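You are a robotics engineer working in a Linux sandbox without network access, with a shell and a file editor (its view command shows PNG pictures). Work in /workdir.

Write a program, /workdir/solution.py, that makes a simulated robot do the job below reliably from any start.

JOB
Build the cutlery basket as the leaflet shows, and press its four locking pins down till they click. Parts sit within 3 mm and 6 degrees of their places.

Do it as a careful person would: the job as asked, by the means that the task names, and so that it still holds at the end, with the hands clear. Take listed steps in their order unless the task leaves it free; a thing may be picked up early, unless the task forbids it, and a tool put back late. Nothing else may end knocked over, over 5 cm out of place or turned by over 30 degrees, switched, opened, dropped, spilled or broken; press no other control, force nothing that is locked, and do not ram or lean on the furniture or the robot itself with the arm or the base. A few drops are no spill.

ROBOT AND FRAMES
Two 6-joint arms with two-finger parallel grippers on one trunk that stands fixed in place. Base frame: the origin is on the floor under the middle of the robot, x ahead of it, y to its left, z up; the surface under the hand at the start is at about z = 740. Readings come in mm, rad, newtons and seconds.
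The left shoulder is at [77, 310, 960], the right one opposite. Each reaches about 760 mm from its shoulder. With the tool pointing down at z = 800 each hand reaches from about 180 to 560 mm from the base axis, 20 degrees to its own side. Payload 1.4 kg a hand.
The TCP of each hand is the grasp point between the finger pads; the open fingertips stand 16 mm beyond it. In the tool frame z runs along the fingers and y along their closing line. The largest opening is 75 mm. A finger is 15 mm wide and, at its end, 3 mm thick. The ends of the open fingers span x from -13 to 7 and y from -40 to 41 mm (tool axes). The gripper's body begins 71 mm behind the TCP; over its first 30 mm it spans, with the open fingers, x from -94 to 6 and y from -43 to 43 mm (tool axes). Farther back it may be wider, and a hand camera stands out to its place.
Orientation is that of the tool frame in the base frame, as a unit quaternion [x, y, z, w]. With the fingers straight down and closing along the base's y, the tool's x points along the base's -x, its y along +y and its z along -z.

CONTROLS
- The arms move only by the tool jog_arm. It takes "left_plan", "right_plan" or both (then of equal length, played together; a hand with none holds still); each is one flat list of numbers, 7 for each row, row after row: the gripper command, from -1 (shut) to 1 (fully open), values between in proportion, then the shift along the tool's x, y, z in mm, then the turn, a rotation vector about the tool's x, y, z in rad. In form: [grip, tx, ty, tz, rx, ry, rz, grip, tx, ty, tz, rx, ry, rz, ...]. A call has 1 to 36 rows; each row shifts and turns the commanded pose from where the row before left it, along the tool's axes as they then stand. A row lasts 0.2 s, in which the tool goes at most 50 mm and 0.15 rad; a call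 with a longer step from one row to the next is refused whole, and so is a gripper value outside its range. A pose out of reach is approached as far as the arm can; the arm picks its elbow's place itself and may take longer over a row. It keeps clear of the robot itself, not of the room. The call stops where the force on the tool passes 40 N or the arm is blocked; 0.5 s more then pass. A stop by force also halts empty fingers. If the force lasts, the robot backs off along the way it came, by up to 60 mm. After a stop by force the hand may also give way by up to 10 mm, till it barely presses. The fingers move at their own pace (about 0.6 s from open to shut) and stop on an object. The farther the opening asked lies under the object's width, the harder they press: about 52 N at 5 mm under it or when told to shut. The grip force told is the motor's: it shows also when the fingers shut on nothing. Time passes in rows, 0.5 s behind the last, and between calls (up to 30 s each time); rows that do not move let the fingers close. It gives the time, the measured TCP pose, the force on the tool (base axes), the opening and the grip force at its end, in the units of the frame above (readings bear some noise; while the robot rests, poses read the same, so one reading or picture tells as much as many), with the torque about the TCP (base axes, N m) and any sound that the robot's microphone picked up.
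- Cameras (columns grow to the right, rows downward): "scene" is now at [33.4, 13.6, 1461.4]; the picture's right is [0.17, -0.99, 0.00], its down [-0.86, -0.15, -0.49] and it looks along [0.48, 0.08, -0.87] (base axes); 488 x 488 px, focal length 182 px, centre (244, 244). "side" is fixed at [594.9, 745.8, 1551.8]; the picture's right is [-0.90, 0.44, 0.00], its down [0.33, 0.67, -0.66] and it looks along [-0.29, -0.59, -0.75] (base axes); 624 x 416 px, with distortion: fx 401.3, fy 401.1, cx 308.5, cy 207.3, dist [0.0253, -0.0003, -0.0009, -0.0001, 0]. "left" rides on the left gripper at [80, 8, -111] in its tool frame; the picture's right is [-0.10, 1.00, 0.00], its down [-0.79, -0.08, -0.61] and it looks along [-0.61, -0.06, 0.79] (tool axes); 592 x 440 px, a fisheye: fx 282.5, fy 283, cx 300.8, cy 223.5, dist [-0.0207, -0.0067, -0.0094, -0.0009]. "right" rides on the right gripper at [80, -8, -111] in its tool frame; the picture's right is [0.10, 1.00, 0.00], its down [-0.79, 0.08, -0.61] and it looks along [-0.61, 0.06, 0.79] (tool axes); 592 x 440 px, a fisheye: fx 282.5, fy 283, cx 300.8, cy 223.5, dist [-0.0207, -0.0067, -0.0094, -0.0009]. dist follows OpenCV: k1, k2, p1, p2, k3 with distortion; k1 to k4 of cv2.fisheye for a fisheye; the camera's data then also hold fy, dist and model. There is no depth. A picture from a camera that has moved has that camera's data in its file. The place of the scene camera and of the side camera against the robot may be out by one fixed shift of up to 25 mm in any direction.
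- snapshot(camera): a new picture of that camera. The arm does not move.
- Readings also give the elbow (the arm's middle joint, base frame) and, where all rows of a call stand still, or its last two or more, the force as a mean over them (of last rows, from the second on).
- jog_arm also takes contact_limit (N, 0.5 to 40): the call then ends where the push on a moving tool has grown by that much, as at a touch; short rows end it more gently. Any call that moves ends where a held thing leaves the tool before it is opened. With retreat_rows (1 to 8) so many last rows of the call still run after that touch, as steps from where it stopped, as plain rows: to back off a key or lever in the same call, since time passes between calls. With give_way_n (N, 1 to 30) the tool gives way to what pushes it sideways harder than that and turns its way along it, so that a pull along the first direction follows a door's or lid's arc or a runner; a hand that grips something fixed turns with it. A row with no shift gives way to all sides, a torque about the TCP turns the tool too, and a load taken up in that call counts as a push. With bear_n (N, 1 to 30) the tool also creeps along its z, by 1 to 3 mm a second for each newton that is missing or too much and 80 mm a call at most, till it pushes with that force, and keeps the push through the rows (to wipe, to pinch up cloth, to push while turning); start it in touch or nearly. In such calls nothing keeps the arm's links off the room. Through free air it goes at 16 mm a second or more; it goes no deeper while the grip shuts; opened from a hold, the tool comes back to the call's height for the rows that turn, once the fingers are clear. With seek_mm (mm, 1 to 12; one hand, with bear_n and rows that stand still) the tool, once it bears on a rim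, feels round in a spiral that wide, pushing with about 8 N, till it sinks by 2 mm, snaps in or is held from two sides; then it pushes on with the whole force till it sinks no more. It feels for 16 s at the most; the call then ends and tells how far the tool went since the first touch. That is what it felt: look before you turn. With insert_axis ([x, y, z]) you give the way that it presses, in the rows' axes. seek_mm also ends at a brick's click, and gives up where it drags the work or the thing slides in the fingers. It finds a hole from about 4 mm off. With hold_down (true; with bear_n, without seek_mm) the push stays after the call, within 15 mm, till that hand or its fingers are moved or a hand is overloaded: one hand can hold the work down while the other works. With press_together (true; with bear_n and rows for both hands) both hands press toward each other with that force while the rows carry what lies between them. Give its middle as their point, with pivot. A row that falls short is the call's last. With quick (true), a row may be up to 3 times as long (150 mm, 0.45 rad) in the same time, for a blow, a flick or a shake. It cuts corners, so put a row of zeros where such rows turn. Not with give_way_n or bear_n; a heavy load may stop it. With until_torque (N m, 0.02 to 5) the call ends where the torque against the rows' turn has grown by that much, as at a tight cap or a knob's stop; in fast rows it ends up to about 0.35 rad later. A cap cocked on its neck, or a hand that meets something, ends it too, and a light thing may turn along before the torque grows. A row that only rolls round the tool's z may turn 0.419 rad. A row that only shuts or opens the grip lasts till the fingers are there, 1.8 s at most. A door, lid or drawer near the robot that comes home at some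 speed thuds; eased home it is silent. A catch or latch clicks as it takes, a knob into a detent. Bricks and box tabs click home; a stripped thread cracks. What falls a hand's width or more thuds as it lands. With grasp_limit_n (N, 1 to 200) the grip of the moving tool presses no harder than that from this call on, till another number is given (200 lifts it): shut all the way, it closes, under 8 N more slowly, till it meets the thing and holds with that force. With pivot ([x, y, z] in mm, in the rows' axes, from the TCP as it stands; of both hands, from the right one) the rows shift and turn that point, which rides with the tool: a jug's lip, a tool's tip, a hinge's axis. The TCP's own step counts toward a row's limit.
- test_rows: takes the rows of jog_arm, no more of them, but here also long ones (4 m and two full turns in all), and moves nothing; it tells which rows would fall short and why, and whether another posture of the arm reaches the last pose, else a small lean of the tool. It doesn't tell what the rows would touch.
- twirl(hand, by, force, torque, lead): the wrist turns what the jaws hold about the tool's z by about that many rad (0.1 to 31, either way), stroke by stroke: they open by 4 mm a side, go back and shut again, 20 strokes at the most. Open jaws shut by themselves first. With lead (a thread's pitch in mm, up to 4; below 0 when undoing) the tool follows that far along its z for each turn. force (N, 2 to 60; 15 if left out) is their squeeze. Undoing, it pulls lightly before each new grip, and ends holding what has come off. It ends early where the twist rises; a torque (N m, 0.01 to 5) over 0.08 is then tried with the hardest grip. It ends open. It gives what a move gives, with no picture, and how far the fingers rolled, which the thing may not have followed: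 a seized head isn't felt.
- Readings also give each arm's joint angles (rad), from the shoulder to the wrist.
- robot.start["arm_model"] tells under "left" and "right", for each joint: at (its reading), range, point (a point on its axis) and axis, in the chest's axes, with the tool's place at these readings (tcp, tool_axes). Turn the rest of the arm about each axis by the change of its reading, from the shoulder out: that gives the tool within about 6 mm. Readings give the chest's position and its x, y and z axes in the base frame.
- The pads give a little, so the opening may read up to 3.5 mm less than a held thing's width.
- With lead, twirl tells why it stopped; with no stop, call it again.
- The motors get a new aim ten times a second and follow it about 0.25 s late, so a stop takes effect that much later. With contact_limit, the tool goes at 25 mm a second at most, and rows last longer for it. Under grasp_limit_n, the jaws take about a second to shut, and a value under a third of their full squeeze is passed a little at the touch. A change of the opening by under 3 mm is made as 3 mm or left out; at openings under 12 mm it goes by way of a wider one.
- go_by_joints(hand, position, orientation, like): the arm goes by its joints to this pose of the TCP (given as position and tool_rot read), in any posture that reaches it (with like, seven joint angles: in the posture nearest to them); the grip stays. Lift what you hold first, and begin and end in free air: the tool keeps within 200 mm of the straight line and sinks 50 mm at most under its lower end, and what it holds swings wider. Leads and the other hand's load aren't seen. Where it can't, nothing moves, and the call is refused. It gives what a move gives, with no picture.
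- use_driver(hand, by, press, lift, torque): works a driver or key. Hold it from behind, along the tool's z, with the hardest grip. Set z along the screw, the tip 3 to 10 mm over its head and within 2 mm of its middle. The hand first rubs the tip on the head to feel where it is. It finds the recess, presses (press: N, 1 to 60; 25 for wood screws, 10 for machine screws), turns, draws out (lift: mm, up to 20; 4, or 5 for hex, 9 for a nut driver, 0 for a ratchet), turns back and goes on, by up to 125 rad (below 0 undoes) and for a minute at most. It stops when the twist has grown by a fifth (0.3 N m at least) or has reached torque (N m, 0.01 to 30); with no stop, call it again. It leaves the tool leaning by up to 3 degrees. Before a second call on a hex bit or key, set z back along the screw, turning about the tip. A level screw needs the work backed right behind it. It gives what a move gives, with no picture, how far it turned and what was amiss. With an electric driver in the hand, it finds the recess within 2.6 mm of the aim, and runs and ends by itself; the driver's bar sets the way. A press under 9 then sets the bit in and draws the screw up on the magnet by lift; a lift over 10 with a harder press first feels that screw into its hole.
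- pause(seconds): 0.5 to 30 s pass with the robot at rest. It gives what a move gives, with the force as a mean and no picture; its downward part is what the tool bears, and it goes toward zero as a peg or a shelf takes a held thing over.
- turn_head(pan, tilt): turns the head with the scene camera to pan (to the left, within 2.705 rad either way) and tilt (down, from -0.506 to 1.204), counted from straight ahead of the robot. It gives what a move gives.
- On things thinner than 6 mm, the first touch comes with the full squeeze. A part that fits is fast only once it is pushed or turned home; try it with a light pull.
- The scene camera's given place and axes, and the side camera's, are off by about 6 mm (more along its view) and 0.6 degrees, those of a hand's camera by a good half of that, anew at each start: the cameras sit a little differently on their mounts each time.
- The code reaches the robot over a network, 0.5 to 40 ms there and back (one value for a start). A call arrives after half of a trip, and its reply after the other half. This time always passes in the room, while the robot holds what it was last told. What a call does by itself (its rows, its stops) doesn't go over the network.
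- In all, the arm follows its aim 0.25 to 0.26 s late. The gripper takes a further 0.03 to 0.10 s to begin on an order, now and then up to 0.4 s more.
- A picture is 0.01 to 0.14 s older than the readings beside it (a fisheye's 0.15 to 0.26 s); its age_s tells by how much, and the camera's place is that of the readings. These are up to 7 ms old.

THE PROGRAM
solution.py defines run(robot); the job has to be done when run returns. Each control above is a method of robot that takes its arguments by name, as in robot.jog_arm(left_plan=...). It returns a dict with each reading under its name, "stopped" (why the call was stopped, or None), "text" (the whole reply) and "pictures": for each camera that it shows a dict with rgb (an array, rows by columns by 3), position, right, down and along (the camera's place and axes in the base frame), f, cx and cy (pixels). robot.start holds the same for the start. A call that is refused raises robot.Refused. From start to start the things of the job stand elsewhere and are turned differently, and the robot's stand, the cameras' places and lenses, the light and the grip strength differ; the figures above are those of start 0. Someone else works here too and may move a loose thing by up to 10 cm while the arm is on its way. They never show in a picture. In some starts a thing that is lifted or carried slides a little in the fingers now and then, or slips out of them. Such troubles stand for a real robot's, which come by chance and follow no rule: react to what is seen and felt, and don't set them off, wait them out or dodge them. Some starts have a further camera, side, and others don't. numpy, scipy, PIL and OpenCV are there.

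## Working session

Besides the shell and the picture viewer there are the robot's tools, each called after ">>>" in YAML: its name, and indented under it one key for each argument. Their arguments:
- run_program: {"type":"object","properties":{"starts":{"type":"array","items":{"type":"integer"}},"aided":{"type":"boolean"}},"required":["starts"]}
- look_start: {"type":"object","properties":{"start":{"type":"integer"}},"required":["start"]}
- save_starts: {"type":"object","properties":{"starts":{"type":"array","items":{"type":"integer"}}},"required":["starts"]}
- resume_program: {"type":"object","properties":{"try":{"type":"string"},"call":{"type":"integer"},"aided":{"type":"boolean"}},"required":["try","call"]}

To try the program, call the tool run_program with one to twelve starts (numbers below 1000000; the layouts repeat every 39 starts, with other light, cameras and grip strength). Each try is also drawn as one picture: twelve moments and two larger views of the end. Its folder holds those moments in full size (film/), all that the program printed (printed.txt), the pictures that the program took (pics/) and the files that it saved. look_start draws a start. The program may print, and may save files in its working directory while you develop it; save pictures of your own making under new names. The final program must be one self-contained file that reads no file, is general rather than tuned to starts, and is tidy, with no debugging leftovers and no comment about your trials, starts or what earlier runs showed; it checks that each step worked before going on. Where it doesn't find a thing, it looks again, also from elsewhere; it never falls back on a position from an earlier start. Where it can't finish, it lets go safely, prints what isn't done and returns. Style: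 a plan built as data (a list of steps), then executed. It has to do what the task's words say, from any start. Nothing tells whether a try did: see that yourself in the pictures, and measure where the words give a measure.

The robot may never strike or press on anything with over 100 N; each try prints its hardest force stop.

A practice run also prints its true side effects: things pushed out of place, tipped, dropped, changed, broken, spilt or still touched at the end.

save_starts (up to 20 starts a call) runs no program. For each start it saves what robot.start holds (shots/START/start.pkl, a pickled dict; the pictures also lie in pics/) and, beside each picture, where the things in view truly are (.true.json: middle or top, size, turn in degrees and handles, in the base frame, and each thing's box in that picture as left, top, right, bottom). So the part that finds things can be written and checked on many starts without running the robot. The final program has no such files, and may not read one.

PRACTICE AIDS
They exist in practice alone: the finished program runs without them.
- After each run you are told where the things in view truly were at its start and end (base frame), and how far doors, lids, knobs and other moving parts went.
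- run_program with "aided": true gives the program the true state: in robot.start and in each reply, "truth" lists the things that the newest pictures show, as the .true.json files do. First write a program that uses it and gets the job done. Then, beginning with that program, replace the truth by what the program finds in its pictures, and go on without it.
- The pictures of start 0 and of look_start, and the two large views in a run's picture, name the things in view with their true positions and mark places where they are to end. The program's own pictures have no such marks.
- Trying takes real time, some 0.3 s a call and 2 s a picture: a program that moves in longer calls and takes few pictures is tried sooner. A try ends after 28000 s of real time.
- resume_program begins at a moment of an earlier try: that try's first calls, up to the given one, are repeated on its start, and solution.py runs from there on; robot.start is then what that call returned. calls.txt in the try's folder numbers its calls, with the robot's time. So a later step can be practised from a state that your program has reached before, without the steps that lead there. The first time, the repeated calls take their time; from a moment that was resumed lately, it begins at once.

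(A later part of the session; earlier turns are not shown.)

```bash
cd /workdir; cat src/e_find.py
```

```text
# ---------------------------------------------------------------- finding things

CARRIERS = ("basket", "rail tray", "divider tray")
CELL = 4.0
FIELD = np.stack(np.meshgrid(np.arange(60, 900, CELL), np.arange(-740, 700, CELL), [0.0], indexing="ij"), -1)[:, :, 0]


def coloured(view, colour):
    """1 where a picture has the colour, -1 where it hasn't, 0 where it can't tell."""
    top = view.rgb.max(-1)
    if colour == WHITE:
        share = (view.rgb.min(-1) > 0.62 * top) & (top > 0.6 * np.percentile(top[view.free > 0], 97))
    else:
        share = tint(view.rgb, colour) > {BLUE: 0.33, YELLOW: 0.38, RED: 0.45}[colour] * top + 5
    return (2 * cv2.morphologyEx(share.astype(np.float32), cv2.MORPH_CLOSE, np.ones((3, 3))) - 1) * view.free


def footprint(view, colour, heights):
    """A map of the table: where a picture shows the colour at all of these heights."""
    image = coloured(view, colour)
    return np.min([view.sample(image, view.pixels(FIELD + (TABLE + z) * Z)) for z in heights], 0)


def best_places(chart, template, yaws, most=3):
    """Where a template (a function of x and y) fits a map best."""
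    span = np.arange(-48, 49) * CELL
    u, v = np.meshgrid(span, span, indexing="ij")
    scores = []
    for yaw in yaws:
        kernel = template(u * np.cos(yaw) + v * np.sin(yaw), v * np.cos(yaw) - u * np.sin(yaw)).astype(np.float32)
        kernel /= 2 * np.where(kernel > 0, kernel[kernel > 0].sum(), -kernel[kernel < 0].sum())
        scores.append(cv2.filter2D(chart.astype(np.float32), -1, kernel, borderType=cv2.BORDER_CONSTANT))
    scores, places = np.array(scores), []
    for _ in range(most):
        k, i, j = np.unravel_index(scores.argmax(), scores.shape)
        places.append((scores[k, i, j], at(*FIELD[i, j, :2], TABLE, yaws[k])))
        scores[:, norm(FIELD - FIELD[i, j]) < 40] = -1
    return places


def band(half, inner, outer):
    """A template: an oblong's border of some width, with nothing just outside or inside of it."""
    def template(x, y):
        depth = np.minimum(half[0] - abs(x), half[1] - abs(y))
        return np.select([depth < -outer, depth < 0, depth < inner, depth < inner + outer], [0, -1, 1, -1])
    return template


def basket_guesses(view):
    chart, template = footprint(view, BLUE, (6, 35, 66)), band(BASKET_HALF, 110, 24)
    return [place for yaw in (0, 90) for place in best_places(chart, template, (yaw + np.arange(-45, 45, 3)) * DEG, 1)]


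def rail_guesses(view):
    chart = footprint(view, BLUE, (TRAY_FLOOR + RAIL_HIGH - 3,))
    places = best_places(chart, band(BASKET_HALF + 1, RAIL_BAR + 2, 14), np.arange(-90, 90, 2) * DEG, 2)
    return [(score, moved(pose, TRAY_FLOOR * Z)) for score, pose in places]


def divider_guesses(view):
    """The two yellow dividers stand side by side; the guess is for the one next to the tray's middle."""
    def template(x, y):
        off = np.minimum(abs(y), abs(y - CLIP_ROWS[0] + CLIP_ROWS[1]))
        return np.select([(off < 5) & (abs(x) < 130), (off < 35) & (abs(x) < 160) & ((off > 10) | (abs(x) > 138))], [1, -1])
    places = best_places(footprint(view, YELLOW, (30, 52, 74)), template, np.arange(-40, 40, 2) * DEG, 1)
    return [(score, moved(pose, TRAY_FLOOR * Z)) for score, pose in places]


def leaflet_guesses(view):
    """The sheet is brighter than what lies round it."""
    shape, light = SHAPES["leaflet"], np.log(view.rgb.min(-1) + 20)
    places = combos(np.arange(450, 850, 7), np.arange(-350, 250, 14), np.arange(-6, 7, 3) * DEG)
    poses = frame(rot(places[:, 2:] * Z) @ rot(LEAFLET_LEAN * Y), np.insert(places[:, :2], 2, TABLE + 7.5, axis=1))
    edges = shape.edges[::2]
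    inside, outside = (view.pixels(apply(poses, edges[:, :3] + way * edges[:, 9:12])) for way in (-5, 6))
    seen = view.sample(view.free, inside) * view.sample(view.free, outside)
    scores = (seen * np.clip(view.sample(light, inside) - view.sample(light, outside), -0.3, 0.3)).sum(1) / (0.3 * len(edges))
    return [(scores.max(), poses[scores.argmax()])]


GUESSES = {"basket": basket_guesses, "rail": rail_guesses, "long divider": divider_guesses, "leaflet": leaflet_guesses}


def discover(world, views, thing):
    """Puts a thing where the pictures show it best, and tells whether they do."""
    sigmas = doubts(16, 0.2, 0.0005, 0.05) if thing.kind != "leaflet" else np.array([14, 20, 8, 0.03, 0.02, 0.03])
    guesses = []
    for view in views:
        view.hand.recall(view)
        guesses += [(score, pose, view) for score, pose in GUESSES[thing.kind](view)]
    trials = []
    for score, pose, view in sorted(guesses, key=lambda guess: -guess[0])[:5]:
        world.put(thing, pose, sigmas)
        trials.append((score + world.backing([view], [thing]), pose, view))
    score, pose, view = max(trials, key=lambda trial: trial[0])
    world.put(thing, pose, sigmas)
    world.see(view, [thing])
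    return score > 0.93


def sweep(world, views, thing, seat, reach):
    """Tries a thing at all depths of a seat, or at places round it, and tells whether it is found."""
    last, base, trials = thing.pose, thing.base, []
    sigmas = doubts(12, 0.2, 0.0005, 0.06) if thing.kind in CARRIERS else doubts(4 + reach / 12, 3, 0.05, 0.04)
    heights = [0] if reach else np.arange(-seat.proud, seat.depth + 1, 8)
    for shift in combos(*[np.arange(-reach, reach + 1, 26)] * 2, heights):
        if norm(shift[:2]) < reach + 15:
            world.put(thing, moved(seat.pose, shift), sigmas)
            for view in sorted(views, key=lambda view: norm(view.pixels(thing.place) - view.centre))[:1 if reach else 3]:
                view.hand.recall(view)
                fit = world.match_thing(view, thing, least=1)
                trials.append((merit([fit]), nudged(thing.pose, fit.step)))
    scores = []
    for _, pose in sorted(trials, key=lambda trial: -trial[0])[:4]:
        world.put(thing, pose, sigmas / 3)
        scores.append((world.backing(views, [rider for rider in world.family(thing) if rider is thing or not rider.lost]), pose))
    score, pose = max(scores, key=lambda trial: trial[0])
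    if score > 0.5:
        last, base = pose, seat.base if norm(pose[:2, 3] - seat.pose[:2, 3]) < 12 else None
    world.put(thing, last, sigmas / 3, base)
    return score > 0.5


def try_shape(views, shape, pose, sigmas, others):
    """Fits a shape to the nearest of some pictures; gives how well they bear it out, and its pose."""
    views = sorted((view for view in views if view.sample(view.free, view.pixels(pose[:3, 3])) > 0.5),
                   key=lambda view: norm(view.pose[:3, 3] - pose[:3, 3]))[:5]
    for shrink in (1, 0.5):
        cov = np.diag((shrink * sigmas) ** 2)
        for view in views:
            fit = view.fit(shape, pose, cov + EDGE_DOUBT * 9, others)
            if fit.points >= 12 and fit.support > 0.3:
                soften = np.linalg.inv(np.eye(6) + 9 * fit.weight @ EDGE_DOUBT)
                cov = np.linalg.solve(np.eye(6) + cov @ soften @ fit.weight, cov)
                pose = nudged(pose, cov @ soften @ fit.pull)
    return 0.92 * merit([view.fit(shape, pose, 4 * EDGE_DOUBT, others) for view in views]), pose


def directions(tilts, most):
    """Unit vectors spread evenly at some angles off the vertical."""
    return np.array([rot(yaw * Z) @ rot(tilt * Y) @ Z for tilt in tilts
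                     for yaw in np.linspace(0, 2 * np.pi, 1 + int(most * np.sin(tilt)), endpoint=False)])


def post_outlines(count=40):
    """A post's outline from 0 to 90 degrees off its axis: places and tangents, the eye lying toward its x and z."""
    shape, outlines = SHAPES["post"], []
    for angle in np.linspace(0, np.pi / 2, 10):
        eye = 300 * rot(angle * Y) @ Z
        rows = shape.outline(eye)
        rows = rows[~Solids([(shape, np.eye(4))]).hide(eye, rows[:, :3] + 0.4 * rows[:, 6:9] + eye / 200, -0.1)]
        rows = rows[np.argsort(np.arctan2(rows[:, :3] @ np.cross(Y, eye) / 300, rows[:, 1]))]
        lengths = np.cumsum(norm(np.cross(rows[:, 3:6], unit(eye))))
        outlines.append(rows[np.searchsorted(lengths, (np.arange(count) + 0.5) / count * lengths[-1]), :6])
    return np.array(outlines, np.float32)


POST_OUTLINES, POST_DOUBT = post_outlines(), doubts(1.5, 3, 0.08, 0.001)


class Clues:
    """The edges in a picture that no known thing accounts for, and its plain grey parts."""

    def __init__(self, view, known, others):
        self.view, self.eye = view, view.pose[:3, 3]
        unexplained = np.ones(view.free.shape, np.uint8)
        for shape, pose in known:
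            for pixel, normal in zip(*view.outline(shape, pose, others, view.free)[:2]):
                ends = np.rint(pixel + np.outer((-4, 4), normal[::-1] * [1, -1])).astype(int)
                cv2.line(unexplained, *map(tuple, ends.tolist()), 0, 3)
        logs = np.log(cv2.GaussianBlur(view.rgb, (0, 0), 0.5) + 20)
        dx, dy = (cv2.Sobel(logs, cv2.CV_32F, *order, scale=0.125) for order in ((1, 0), (0, 1)))
        xx, xy, yy = dot(dx, dx), dot(dx, dy), dot(dy, dy)
        size = np.sqrt(xx + yy) + 1e-6
        across = np.arctan2(2 * xy, xx - yy) / 2
        pixels, across = np.dstack(np.indices(size.shape)[::-1]), np.dstack([np.cos(across), np.sin(across)])
        beside = {step: view.sample(size, pixels + step * across) for step in (-2.5, -1, 1, 2.5)}
        edge = np.clip((size - (beside[-2.5] + beside[2.5]) / 2 - 0.007) / 0.018, 0, 1)
        edge *= (size >= np.maximum(beside[-1], beside[1])) * view.free * unexplained
        self.field = 2.4 * cv2.GaussianBlur(np.dstack([(xx - yy) / size ** 2 * edge, 2 * xy / size ** 2 * edge, edge]), (0, 0), 1.0)
        self.grey = np.clip((0.36 - np.ptp(view.rgb, axis=-1) / (view.rgb.max(-1) + 20)) / 0.1, 0, 1) * view.free
        self.seen = cv2.erode(view.free, np.ones((21, 21)))
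        self.busy = cv2.blur(edge * cv2.dilate(self.grey, np.ones((5, 5))), (31, 31)) * self.seen

    def support(self, centres, axes):
        """How much of a post's outline shows, for each of many poses."""
        sight = unit(self.eye - centres)
        cos = dot(axes, sight)
        axes = axes * np.where(cos < 0, -1, 1)[..., None]
        side = unit(np.cross(axes, sight))
        pixel = self.view.pixels(centres)
        slopes = np.stack([self.view.pixels(centres + way) - pixel for way in np.eye(3)], -2)
        steps = (np.stack([np.cross(side, axes), side, axes], -2) @ slopes).astype(np.float32)
        outline = POST_OUTLINES[np.rint(np.arccos(np.minimum(abs(cos), 1)) / (10 * DEG)).astype(int)]
        pixel = pixel[..., None, :].astype(np.float32)
        field, run = self.view.sample(self.field, pixel + outline[..., :3] @ steps), outline[..., 3:] @ steps
        x, y = run[..., 0], run[..., 1]
        aligned = (field[..., 0] * (y * y - x * x) - field[..., 1] * 2 * x * y) / (x * x + y * y + 1e-9)
        inside = self.view.sample(self.grey, pixel + combos((0,), (-6, 6), (-18, 0, 18)) @ steps)
        parts = np.maximum(2.5 * aligned - 1.5 * field[..., 2], 0).reshape(x.shape[:-1] + (8, -1)).mean(-1)
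        return (np.sqrt(parts).mean(-1) * inside.mean(-1)) ** 2

    def guesses(self, low, high, others, most=14):
        """Posts that would explain the picture, taking one end to rest on the table."""
        spots = combos(np.arange(low[0], high[0], 2.5), np.arange(low[1], high[1], 2.5), [TABLE + 26])
        spots = spots[self.view.sample(self.busy, self.view.pixels(spots)) > 0.025]
        spots = spots[~others.hide(self.eye, spots)]
        axes = directions(np.arange(0, 91, 13) * DEG, 30)
        scores = np.vstack([np.zeros((0, len(axes)))] + [self.support(spots[i:i + 200, None], axes) for i in range(0, len(spots), 200)])
        axes = axes[scores.argmax(1)]
        best = peaks(scores.max(1), spots, axes, most)
        return spots[best], axes[best]


def peaks(scores, centres, axes, most):
    """The best of some posts, none of which overlap."""
    scores, chosen = scores.copy(), []
    while len(chosen) < most and scores.max(initial=0) > 0.05:
        chosen.append(scores.argmax())
        way = centres - centres[chosen[-1]]
        scores[(norm(way) < 24) & (norm(np.cross(way, axes[chosen[-1]])) < 11)] = 0
    return np.array(chosen, int)


def post_guesses(views, low, high, known, most=12):
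    """Poses at which several pictures agree on a post."""
    others = Solids(known)
    clues = [Clues(view, known, others) for view in views]
    centres, axes, sights = [], [], []
    for each in clues:
        spots, ways = each.guesses(low, high, others)
        sight = (each.eye - spots) / (each.eye - spots)[:, 2:]
        centres.append(spots + sight * (TABLE + rest_height(ways) - spots[:, 2])[:, None])
        axes.append(ways)
        sights.append(sight)
    centres, axes, sights = map(np.vstack, (centres, axes, sights))
    seen = np.array([each.view.sample(each.seen, each.view.pixels(centres)) * ~others.hide(each.eye, centres) for each in clues])
    dice, rows = np.random.default_rng(0), np.arange(len(centres))
    for spread in np.geomspace(1, 0.15, 8):
        shake = spread * dice.normal(size=(8, 70)) * (np.arange(70) > 0)
        tried_axes = unit(axes[:, None] + 0.12 * shake[:3].T)
        tried = centres[:, None] + 1.2 * shake[3:6].T + 4 * shake[6][:, None] * axes[:, None] + 9 * shake[7][:, None] * sights[:, None]
        scores = sum(each.support(tried, tried_axes) * sees[:, None] for each, sees in zip(clues, seen)) / (seen.sum(0)[:, None] + 0.7)
        above = tried[..., 2] - TABLE - rest_height(tried_axes)
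        scores *= (above > -4) & (above < 25)
        centres, axes = tried[rows, scores.argmax(1)], tried_axes[rows, scores.argmax(1)]
    scores = scores.max(1) * (others.distance(centres) > 7)
    return [(scores[i], along(axes[i], centres[i])) for i in peaks(scores, centres, axes, most)]


def rest_height(axes):
    """How high a post's middle is over what its lowest point rests on."""
    sin, cos = norm(axes[..., :2]), abs(axes[..., 2])
    return np.maximum(POST_LONG / 2 * cos + (SPIGOT_RADIUS - 1.5) * sin, SHOULDER_AT * cos + POST_RADIUS * sin)


def find_posts(views, low, high, known):
    """The loose posts in a part of the table, each with a score, the likeliest first."""
    found, kept = [], []
    for hint, guess in post_guesses(views, low, high, known):
        score, pose = try_shape(views, SHAPES["post"], guess, POST_DOUBT, Solids(known))
        found.append((hint + score, pose))
    for score, pose in sorted(found, key=lambda pair: -pair[0]):
        if Solids([(SHAPES["post"], other) for _, other in kept]).distance(apply(pose, np.outer((-22, 0, 22), Z))).min() > 5:
            kept.append((score, pose))
    return kept


def find_pins(views, low, high, known):
    """The likeliest loose pin, found by its red head, with a score."""
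    others, shape, head = Solids(known), SHAPES["pin"], PIN_LONG - HEAD_HIGH / 2
    spots = combos(np.arange(low[0], high[0], 4), np.arange(low[1], high[1], 4), np.arange(TABLE + 12, TABLE + 150, 5))
    votes = np.array([view.sample(cv2.blur(coloured(view, RED), (7, 7)), view.pixels(spots)) for view in views])
    spots, votes = spots[votes.max(0) > 0.3], votes[:, votes.max(0) > 0.3]
    scores = (votes * [~others.hide(view.pose[:3, 3], spots, 2) for view in views]).sum(0) * (others.distance(spots) > 6)
    trials = []
    for _ in range(2):
        if scores.max(initial=0) > 0.8:
            near = norm(spots - spots[scores.argmax()]) < 25
            spot, scores = spots[near & (scores > 0.85 * scores.max())].mean(0), scores * ~near
            poses = along(directions(np.arange(5, 120, 13) * DEG, 28), spot) @ at(z=-head)
            shafts = apply(poses, np.outer(np.linspace(2, 70, 8), Z))
            for pose in poses[(np.minimum(others.distance(shafts), shafts[..., 2] - TABLE) > -6).all(1)]:
                fits = [view.fit(shape, pose, np.diag(doubts(4, 2, 0.06, 0.001) ** 2), others) for view in views[:3]]
                trials.append((merit(fits), pose))
    trials = [try_shape(views, shape, pose, doubts(5, 3, 0.08, 0.001), others) for _, pose in sorted(trials, key=lambda trial: -trial[0])[:10]]
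    return [(0.25 + score, pose) for score, pose in sorted(trials, key=lambda trial: -trial[0])[:1]]


FINDERS = {"post": find_posts, "pin": find_pins}
```

```bash
cd /workdir; cat src/f_arm.py src/g_plan.py src/h_grips.py
```

```text
# ---------------------------------------------------------------- moving an arm

STIFFNESS = np.array([80, 80, 80, 10, 10, 10]) * 1000.0
FRICTION = np.array([0.009, 0.021, 0.015, 0.013, 0.012, 0.009])
LEAST_RUN = np.array([0.012, 0.02, 0.025, 0.025, 0.02, 0.02])
RUN_UP, RUN_SHARES = 20.0, np.array([0.7, 0.4, 0.2, 0.08, 0.0])
WIDEST = 75.0


def strides(poses):
    """The shift and the turn from each pose to the next."""
    steps = inverse(poses[:-1]) @ poses[1:]
    return np.hstack([steps[:, :3, 3], rotvec(steps[:, :3, :3])])


def raised(tool, height):
    """The tool's pose moved as nearly upward as the plane between its fingers allows."""
    return moved(tool, np.asarray(height)[..., None] * unit(Z - tool[..., 2:3, 1] * tool[..., :3, 1]))


class Arm(Hand):
    """The joints are springs with friction, so each one's aim has to lead it."""

    def __init__(self, robot, side, world):
        super().__init__(side, world, robot.start)
        self.robot, self.gap = robot, WIDEST
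        self.lags, self.runs, self.heard = np.array([-FRICTION, FRICTION]), np.zeros(6), ""
        self.adopt(self.joints)

    def take_in(self, reply):
        for hand in self.world.hands:
            hand.read(reply)
        self.heard += reply["text"]
        self.reply = reply

    def adopt(self, joints):
        """The robot now aims at these joint angles."""
        self.aim, self.strain, self.command = joints.copy(), np.zeros(6), forward(self.side, joints)

    def reset_aim(self):
        """After a stop the robot's aim isn't known, and the lags that were learnt may be wrong."""
        self.lags = np.array([-FRICTION, FRICTION])
        for swing in (0, 0.06, 0.15):
            self.adopt(self.joints - swing * np.eye(6)[0])
            with contextlib.suppress(self.robot.Refused):
                return self.take_in(self.robot.go_by_joints(
                    hand=self.side, position=self.command[:3, 3].tolist(), like=np.insert(self.aim, 2, 0).tolist(),
                    orientation=Rotation.from_matrix(self.command[:3, :3]).as_quat().tolist()))
        self.adopt(self.joints)

    def play(self, aims, rests=1):
        """Sends joint aims as rows, rounded as the robot takes them."""
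        aims = np.vstack([self.aim, np.clip(np.reshape(aims, (-1, 6)), JOINT_LOW + 0.01, JOINT_HIGH - 0.01)])
        for _ in range(2):
            steps = strides(forward(self.side, aims))
            parts = np.ceil(np.maximum(norm(steps[:, :3]) / 45, norm(steps[:, 3:]) / 0.135) + 1e-9).astype(int)
            aims = np.vstack([aims[:1]] + [np.linspace(a, b, n + 1)[1:] for a, b, n in zip(aims, aims[1:], parts)])
        rows = []
        for aim in aims[1:]:
            step = strides(np.array([self.command, forward(self.side, aim)]))[0]
            rows.append(np.append(step[:3].round(1), step[3:].round(4)))
            self.command = nudged(self.command, rows[-1])
        rows = np.insert(np.reshape(rows + [np.zeros(6)] * rests, (-1, 6)), 0, 2 * self.gap / WIDEST - 1, axis=1)
        for first in range(0, len(rows), 36):
            self.take_in(self.robot.jog_arm(**{self.side + "_plan": rows[first:first + 36].ravel().tolist()}))
            if self.reply["stopped"]:
                self.adopt(self.joints)
                raise Trouble(f"the {self.side} arm was {self.reply['stopped']}")
            if "out of reach" in self.reply["text"]:
                self.reset_aim()
                raise Trouble(f"the {self.side} arm fell short of its aim")
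        self.aim = aims[-1]

    def lead(self):
        return self.aim - self.strain - self.joints

    def lag(self, step):
        return np.where(step > 0, self.lags[1], self.lags[0])

    def glide(self, path, pace=35.0):
        """Follows a path of joint angles, starting and ending gently; a push is kept up on the way."""
        path = np.vstack([self.joints, path])
        steps = strides(forward(self.side, path))
        done = np.cumsum([0, *np.maximum(norm(steps[:, :3]), 330 * norm(steps[:, 3:])) + 1e-6])
        marks = [0.0]
        while marks[-1] < done[-1]:
            marks.append(marks[-1] + min(pace, 5 + marks[-1], 2.5 + 0.45 * (done[-1] - marks[-1])))
        path = np.transpose([np.interp(marks, done, angles) for angles in path.T])
        lead, aims = self.lead(), []
        for step, joints in zip(np.diff(path, axis=0), path[1:]):
            lead = lead + np.clip(abs(step) / 0.001 - 0.3, 0, 1) * (self.lag(step) - lead)
            aims.append(joints + lead + self.strain)
        self.play(aims, rests=2)

    def slide(self, goal, pace=20.0):
        """Takes the tool straight to a pose."""
        self.glide(self.joints_for(between(self.tool(), goal, np.linspace(0, 1, 9)[1:]))[0], pace)

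    def rise(self, height):
        self.strain = np.zeros(6)
        self.slide(raised(self.tool(), height))

    def run_in(self, goal, points, beyond=0.0):
        """Comes down to a pose, or on past it, with all joints moving, so that none of them sticks.

        A run that ends at the pose tells how far the joints lag."""
        joints, margin = self.joints_for(goal)
        if margin < 0:
            raise Trouble(f"the {self.side} arm can't reach its goal")
        start = raised(goal, RUN_UP)
        back, signs = self.joints_for(start)[0] - joints, combos(*[(-1, 1)] * 6)
        for trend in (back, joints - self.joints_for(raised(goal, -RUN_UP))[0]):
            signs = np.where(abs(trend) < 0.25 * LEAST_RUN, signs, np.sign(trend))
        runs = signs * np.maximum(abs(back), LEAST_RUN)
        astray = norm(apply(self.tool_at(joints + runs), points) - apply(start, points)).max(1)
        back = runs[(astray + 0.7 * (signs * self.runs < 0).sum(1)).argmin()]
        path = [joints + share * back for share in RUN_SHARES]
        path += [self.joints_for(raised(goal, -depth))[0] for depth in np.linspace(0, beyond, 1 + int(np.ceil(beyond / 2.5)))[1:]]
        self.runs, self.strain = back, np.zeros(6)
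        self.play([joints + back + self.lag(back)] * 2 + list(path + self.lag(-back)), rests=2)
        if not beyond:
            error = joints - self.joints
            self.lags[(back < 0).astype(int), np.arange(6)] += np.where(abs(error) > 0.003, 0.8, 0.45) * error
            self.lags = np.clip(self.lags, [-FRICTION - 0.04, FRICTION - 0.04], [0.04 - FRICTION, FRICTION + 0.04])

    def torques(self, force, point):
        """What it takes of the joints to push down so hard with a point that rides with the tool."""
        joints = self.joints + self.errors[:6] + self.errors[6:12] * gravity_loads(self.side, self.joints)
        place = apply(forward(self.side, joints), point)
        return np.concatenate([-force * Z, np.cross(place, -force * Z)]) @ joint_motions(self.side, joints)

    def push(self, force, point, rests=2):
        """Winds up the joints' springs till they push down with that force."""
        strain = self.torques(force, point) / STIFFNESS
        rows = 2 + int(abs(strain - self.strain).max() / 0.025)
        self.play(self.aim - self.strain + np.linspace(self.strain, strain, rows + 1)[1:], rests)
        self.strain = strain

    def grip(self, gap):
        self.gap = gap
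        self.play([], rests=2)

    def miss(self, goal, points):
        """How far points that ride with the tool are from where the goal pose has them."""
        return apply(goal, points) - apply(self.tool(), points)


# ---------------------------------------------------------------- planning

DOWN = turned(np.pi * Y)
LEAST_MARGIN = 0.07
SIGHT = unit([-0.22, 0, 0.97])


def arm_balls(arm, joints, opening, cargo=()):
    """Centres and radii of balls that cover the gripper, the wrist and the things given with their poses in the tool."""
    balls = np.vstack([gripper_balls(arm.side, opening)] + [
        np.column_stack([apply(pose, shape.balls()[:, :3]), shape.balls()[:, 3]]) for shape, pose in cargo])
    _, points, hinges = chain(arm.side, joints)
    elbow, wrist, centre = (points[..., i, :] for i in (2, 3, 4))
    links = [centre + 65 * arm.outward * hinges[..., 4, :], *(wrist + share * (elbow - wrist) for share in (0, 0.3, 0.6, 0.9))]
    return np.concatenate([apply(arm.tool_at(joints), balls[:, :3]), np.stack(links, -2)], -2), np.append(balls[:, 3], [50] * 5)


def clearance(arm, joints, opening, solids, cargo=()):
    """The least gap between the arm and the table, the solids or its own upper arm, for each posture."""
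    centres, radii = arm_balls(arm, joints, opening, cargo)
    points = chain(arm.side, joints)[1]
    offsets, upper = centres[..., :-4, :] - points[..., 1:2, :], unit(points[..., 2:3, :] - points[..., 1:2, :])
    own = norm(offsets - np.clip(dot(offsets, upper), 0, UPPER_ARM)[..., None] * upper) - 45 - radii[:-4]
    return np.minimum((np.minimum(solids.distance(centres), centres[..., 2] - TABLE) - radii).min(-1), own.min(-1))


def awkwardness(joints, margin):
    """The cost of a posture: near the joints' ends and with the wrist bent far, the arm works less well."""
    cost = 0.25 / np.maximum(margin, 0.01) + 0.15 * joints[..., 5] ** 2 + 0.8 * (joints[..., 4] - np.pi / 2) ** 2
    return np.where(margin > 0.03, cost, np.inf)


def cheapest(costs, extra_cost, most=400, batch=20):
    """The index with the least sum of a known cost and one that is dear to work out, and that sum."""
    order = np.argsort(costs, axis=None)[:most]
    best, least = None, np.inf
    for first in range(0, len(order), batch):
        some = order[first:first + batch]
        some = some[costs.flat[some] < least]
        if not len(some):
            break
        sums = costs.flat[some] + extra_cost(np.unravel_index(some, costs.shape))
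        if sums.min() < least:
            best, least = np.unravel_index(some[sums.argmin()], costs.shape), sums.min()
    return best, least


def way_to(arm, goal, solids, cargo=(), room=18.0):
    """Joint angles that lead to those of the goal and keep clear of everything."""
    def escapes(joints):
        pose = forward(arm.side, joints)
        inward = unit((sided(arm.side, at(*SHOULDER)) - pose)[:3, 3] * [1, 1, 0])
        poses = [frame(rot(pitch * np.cross(Z, inward)) @ pose[:3, :3], pose[:3, 3] + up * Z + back * inward)
                 for up, back, pitch in combos((0, 45, 100, 170), (-50, 0, 70, 150), (0, 0.4))]
        options, margins = solve_joints(arm.side, np.array(poses))
        return np.vstack([joints, options[margins > 0.04]])

    def length(a, b):
        return norm((a - b) * [400, 400, 300, 200, 200, 100])

    ends = np.array([arm.joints, goal])
    gaps = clearance(arm, ends, arm.gap, solids, cargo)

    def shortfall(a, b):
        path = np.linspace(a, b, 2 + int(length(a, b) / 22))
        places = forward(arm.side, path)[:, None, :3, 3]
        needed = np.minimum(room, (gaps - 3 + 0.12 * norm(places - forward(arm.side, ends)[:, :3, 3])).min(1))
        return max(0.0, (needed - clearance(arm, path, arm.gap, solids, cargo)).max())

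    firsts, lasts = escapes(arm.joints), escapes(goal)
    lengths = length(arm.joints, firsts)[:, None] + length(firsts[:, None], lasts) + length(lasts, goal)
    known, best = {}, (np.inf, None)
    for i, j in zip(*np.unravel_index(np.argsort(lengths, axis=None), lengths.shape)):
        legs = (((i, None), arm.joints, firsts[i]), ((None, j), lasts[j], goal), ((i, j), firsts[i], lasts[j]))
        worst = 0.0
        for key, a, b in legs:
            if worst < best[0] and len(known) < 260:
                known[key] = known[key] if key in known else shortfall(a, b)
            worst = max(worst, known.get(key, np.inf))
        if worst < best[0]:
            best = worst, np.vstack([np.linspace(a, b, 12)[1:] for _, a, b in (legs[0], legs[2], legs[1])])
        if worst == 0:
            break
    if best[0] > 0.6 * room:
        raise Trouble(f"the {arm.side} arm finds no free way")
    return best[1]


def vantage(arm, target, solids, cargo, distance, steepness=90 * DEG, keep_off=None, wish=None):
    """Joint angles at which the hand's camera looks at a place from about this far and this steeply."""
    tilts, headings, rolls, spans = combos(np.arange(0, 76, 12) * DEG, np.arange(0, 360, 24) * DEG,
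                                           np.arange(0, 360, 30) * DEG, np.array([0.85, 1, 1.2, 1.5, 1.9]) * distance).T
    axes = rot(tilts[:, None] * np.stack([np.cos(headings), np.sin(headings), 0 * tilts], -1)) @ rot(rolls[:, None] * Z) @ DOWN[:3, :3]
    sights = axes @ SIGHT
    eyes = target - spans[:, None] * sights
    poses = frame(axes, eyes - axes @ arm.mount[:3, 3])
    joints, margins = solve_joints(arm.side, poses)
    costs = (awkwardness(joints, margins) + 6 * np.log(spans / distance) ** 2 + 6 * (np.arcsin(-sights[:, 2]) - steepness) ** 2
             + 0.3 * norm(joints - arm.joints) + (wish(sights) if wish else 0))

    def extra_cost(index):
        joints, margin = arm.joints_for(poses[index])
        gap = clearance(arm, joints, arm.gap, solids, cargo)
        if keep_off:
            gap = np.minimum(gap, clearance(arm, joints, arm.gap, keep_off) - 15)
        hidden = [solids.hide(eye, (target + 0.25 * (eye - target))[None])[0] for eye in eyes[index]]
        return np.where((margin > LEAST_MARGIN) & (gap > 28), 3.0 * np.array(hidden), np.inf)

    best, _ = cheapest(costs, extra_cost, 1200)
    return None if best is None else arm.joints_for(poses[best])[0]


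# ---------------------------------------------------------------- grips and seats

PAD_X, HOVER = -3.0, 35.0
STANCE_SHARES = np.array([(3, 0, 0), (1.5, 1.5, 0), (0, 3, 0), (0, 2, 1), (0, 1, 2), (0, 0, 3)]) / 3


def pinch(point, tilt, reach, yaw=0.0):
    """The tool's pose with the pads round a point, which lies so far beyond the TCP."""
    return at(*point, yaw) @ turned(tilt * Y) @ DOWN @ at(-PAD_X, 0, -reach)


def spins(count):
    return np.array([at(yaw=yaw) for yaw in np.arange(count) * 2 * np.pi / count])


class Handling:
    """How a kind of thing is held and fitted.

    grips: tool poses in its frame, each with a cost, the width that the pads hold, and the opening
    for coming and going.  turns: the turns that leave it looking the same.  lift: how far it comes
    straight up.  points: what has to meet its seat.  spots: where to press to bring each of those
    down."""

    def __init__(self, grips, turns, lift, points, spots):
        self.grips, self.costs, self.widths, self.gaps = (np.array(column) for column in zip(*grips))
        self.turns, self.upright_turns, self.flat = turns, turns[turns[:, 2, 2] > 0], len(turns) == 2
        self.points, self.spots = np.array(points, float), np.array(spots, float)
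        self.lift = lift


def divider_handling(half):
    grips = [(pinch((x, 0, DIVIDER_HIGH - 12), tilt * DEG, 6), (x / 60) ** 2 + (tilt / 28) ** 2, DIVIDER_THICK, 24)
             for x in np.arange(-96, 97, 12) if abs(x) < half - 28 for tilt in range(-45, 46, 15)]
    return Handling(grips, spins(2), 45, [(-half, 0, 0), (half, 0, 0)], [(30 - half, 0, DIVIDER_HIGH), (half - 30, 0, DIVIDER_HIGH)])


def frame_handling(wall, height, reach, longs, shorts, gap, lift):
    """Basket and rail are held by a long or a short wall, as near to its middle as can be."""
    x, y = BASKET_HALF - wall / 2
    places = [((u, sign * y, height), 0, u) for u in longs for sign in (-1, 1)]
    places += [((sign * x, u, height), np.pi / 2, np.hypot(u, 45)) for u in shorts for sign in (-1, 1)]
    grips = [(pinch(place, tilt * DEG, reach, yaw) @ at(z=-abs(tilt) / 9), (off / 50) ** 2 + (tilt / 28) ** 2, wall, gap)
             for place, yaw, off in places for tilt in range(-45, 46, 15)]
    return Handling(grips, spins(2), lift, np.insert(CORNERS, 2, 0, axis=1), np.insert(np.sign(CORNERS) * (100, y), 2, RAIL_HIGH, axis=1))


def post_handling():
    grips = [(pinch((0, 0, z), tilt * DEG, reach), (tilt / 35) ** 2 + (reach / 9) ** 2 + abs(z - 10) / 20 + 12 / (gap - 24), 2 * POST_RADIUS, gap)
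             for tilt in np.unique(np.outer((-1, 1), (0, 15, 30, 40, 50, 60, 65, 70, 75, 80, 85, 90)))
             for z in (0, 10, 16) for reach in (2, 8, 12) for gap in (28, 32, 42)]
    return Handling(grips, np.vstack([spins(24), spins(24) @ turned(np.pi * X)]), 40, [-POST_LONG / 2 * Z], [POST_LONG / 2 * Z])


def pin_handling():
    """A pin is held by its head or, where that can't be reached, by its shaft."""
    grips = [(pinch((0, 0, PIN_LONG - 8), tilt * DEG, reach), (tilt / 35) ** 2 + (reach / 6) ** 2 + 12 / (gap - 24) - 1.7, 2 * HEAD_RADIUS, gap)
             for tilt in range(-90, 91, 10) for reach in (6, 11) for gap in (30, 40)]
    head, fingers = Solids([(rod_shape(HEAD_RADIUS, PIN_LONG - HEAD_HIGH, PIN_LONG), np.eye(4))]), gripper_balls("right", 2 * PIN_RADIUS)
    for z, tilt, reach in combos((12, 35, 60), np.arange(-165, 166, 15), (7, 13)):
        grip = pinch((0, 0, z), tilt * DEG, reach)
        if (head.distance(apply(grip, fingers[:, :3])) - fingers[:, 3]).min() > 4:
            grips.append((grip, 5 + (reach / 8) ** 2 + abs(z - 60) / 25 + abs(abs(tilt) - 90) / 60, 2 * PIN_RADIUS, 22))
    return Handling(grips, spins(24), 55, [0 * Z], [PIN_LONG * Z])


HANDLING = {
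    "long divider": divider_handling(133),
    "short divider": divider_handling(98),
    "post": post_handling(),
    "rail": frame_handling(RAIL_BAR, 7, 11, range(-80, 81, 20), range(-40, 41, 20), 32, 120),
    "pin": pin_handling(),
    "basket": frame_handling(RIBBED_WALL, BASKET_HIGH - 16, 4, (-34, 34), (0,), 36, 40),
}


@dataclass
class Seat:
    """Where the fingers leave a thing: its pose on another thing or, with none, in the base frame.

    It slides in by depth and is caught after catch of that; then it still stands proud by so much.
    The toll is what it costs to take the thing on from there."""
    base: Thing
    offset: np.ndarray
    depth: float = 0.0
    catch: float = 0.0
    proud: float = 0.0
    toll: float = 0.0

    @property
    def pose(self):
        return self.base.pose @ self.offset if self.base else self.offset

    def misfit(self, thing):
        """How far each of a thing's points lies from its final place."""
        way, local = HANDLING[thing.kind], inverse(self.pose) @ thing.pose
        poses = way.turns @ local if way.flat else local @ way.turns
        offsets = apply(poses, way.points) - way.points + self.proud * Z
        return offsets[norm(offsets).max(-1).argmin()]

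    def holds(self, thing):
        """Whether the thing is in the seat, if not all the way."""
        misfit = self.misfit(thing)
        return not thing.hand and norm(misfit[:, :2]).max() < 5 and -8 < misfit[:, 2].min() < self.proud + max(self.depth - 4, 8)


def seat_of(thing):
    """The place where a thing now rests, as a seat to put it back in."""
    if thing.base is None:
        return Seat(None, thing.pose)
    return Seat(thing.base, inverse(thing.base.pose) @ thing.pose, min(HANDLING[thing.kind].lift, 55) - 20, 7)


class Stances:
    """The ways for an arm to have a thing at a pose, and to come down on it from a height.

    costs holds one value for each grip and turn."""

    def __init__(self, arm, pose, turns, grips, gaps, height, solids, shunned=()):
        self.arm, self.gaps, self.solids, self.known = arm, np.array(gaps), solids.near(pose[:3, 3], 480), {}
        self.poses = pose @ turns @ grips[:, None]
        extremes = gripper_balls(arm.side, 0)[-38:]
        hopeful = (apply(self.poses, extremes[:, :3])[..., 2] - extremes[:, 3]).min(-1) > TABLE
        hopeful[hopeful] = solve_joints(arm.side, self.poses[hopeful])[1] > -0.05
        hopeful &= abs(self.poses[..., 2, 1]) < 0.6
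        self.joints, self.costs = np.zeros(hopeful.shape + (3, 6)), np.full(hopeful.shape, np.inf)
        if hopeful.any():
            joints, margins = arm.joints_for(raised(self.poses[hopeful][:, None], np.array([0, 22, height])))
            self.joints[hopeful] = joints
            self.costs[hopeful] = np.where(margins.min(-1) > LEAST_MARGIN - 0.012 * arm.world.daring, awkwardness(joints, margins).mean(-1), np.inf)
        self.costs += 8 * self.poses[..., 2, 1] ** 2
        for tool in shunned:
            self.costs += 4 * np.exp(-5 * ((self.poses - tool)[..., :3, :3] ** 2).sum((-1, -2)))

    def best(self, grip):
        """The best turn for a grip, and its cost; a light brush against something is dear but allowed."""
        def tightness(index):
            gap = clearance(self.arm, STANCE_SHARES @ self.joints[grip][index], self.gaps[grip], self.solids).min(-1)
            return np.where(gap > -3.6 - 3 * self.arm.world.daring, 3 / np.clip(gap, 0.8, 12) + 5 * np.maximum(0.8 - gap, 0), np.inf)
        if grip not in self.known:
            index, cost = cheapest(self.costs[grip], tightness, batch=8)
            self.known[grip] = (index[0] if index else None), cost
        return self.known[grip]


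@dataclass
class Errand:
    """An arm takes a thing, turned so, with a grip, to a seat."""
    cost: float
    arm: Arm
    thing: Thing
    turn: np.ndarray
    grip: np.ndarray
    width: float
    gap: float
    seat: Seat


def best_errand(world, things, seats, limit=np.inf):
    """The easiest way to get one of some things of a kind to one of the seats, or None."""
    way, best = HANDLING[things[0].kind], None
    for arm, thing in itertools.product(world.hands, things):
        picks = Stances(arm, thing.pose, way.turns, way.grips, way.gaps, max(way.lift, HOVER + 15),
                        world.solids(world.hands), thing.misses)
        for seat in seats if picks.costs.min() < limit else ():
            places = Stances(arm, seat.pose, way.upright_turns, way.grips, way.gaps, seat.depth + HOVER,
                             world.solids([*world.hands, thing]))
            costs = way.costs + seat.toll
            bounds = costs + picks.costs.min(1) + places.costs.min(1)
            for grip in np.argsort(bounds):
                if bounds[grip] >= limit:
                    break
                turn, cost = picks.best(grip)
                if costs[grip] + cost + places.costs[grip].min() < limit:
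                    cost += costs[grip] + places.best(grip)[1]
                    if cost < limit:
                        best = Errand(cost, arm, thing, way.turns[turn], way.grips[grip], way.widths[grip], way.gaps[grip], seat)
                        limit = cost
    return best


def reach_costs(arm, way, poses, height):
    """For each of some poses of a thing and each grip, the cost of the easiest turn; obstacles are left out."""
    tools = poses[:, None, None] @ way.turns[::1 if way.flat else 2] @ way.grips[:, None]
    return np.max([awkwardness(*solve_joints(arm.side, moved(tools, z * Z))) for z in (0, height)], 0).min(-1)
```

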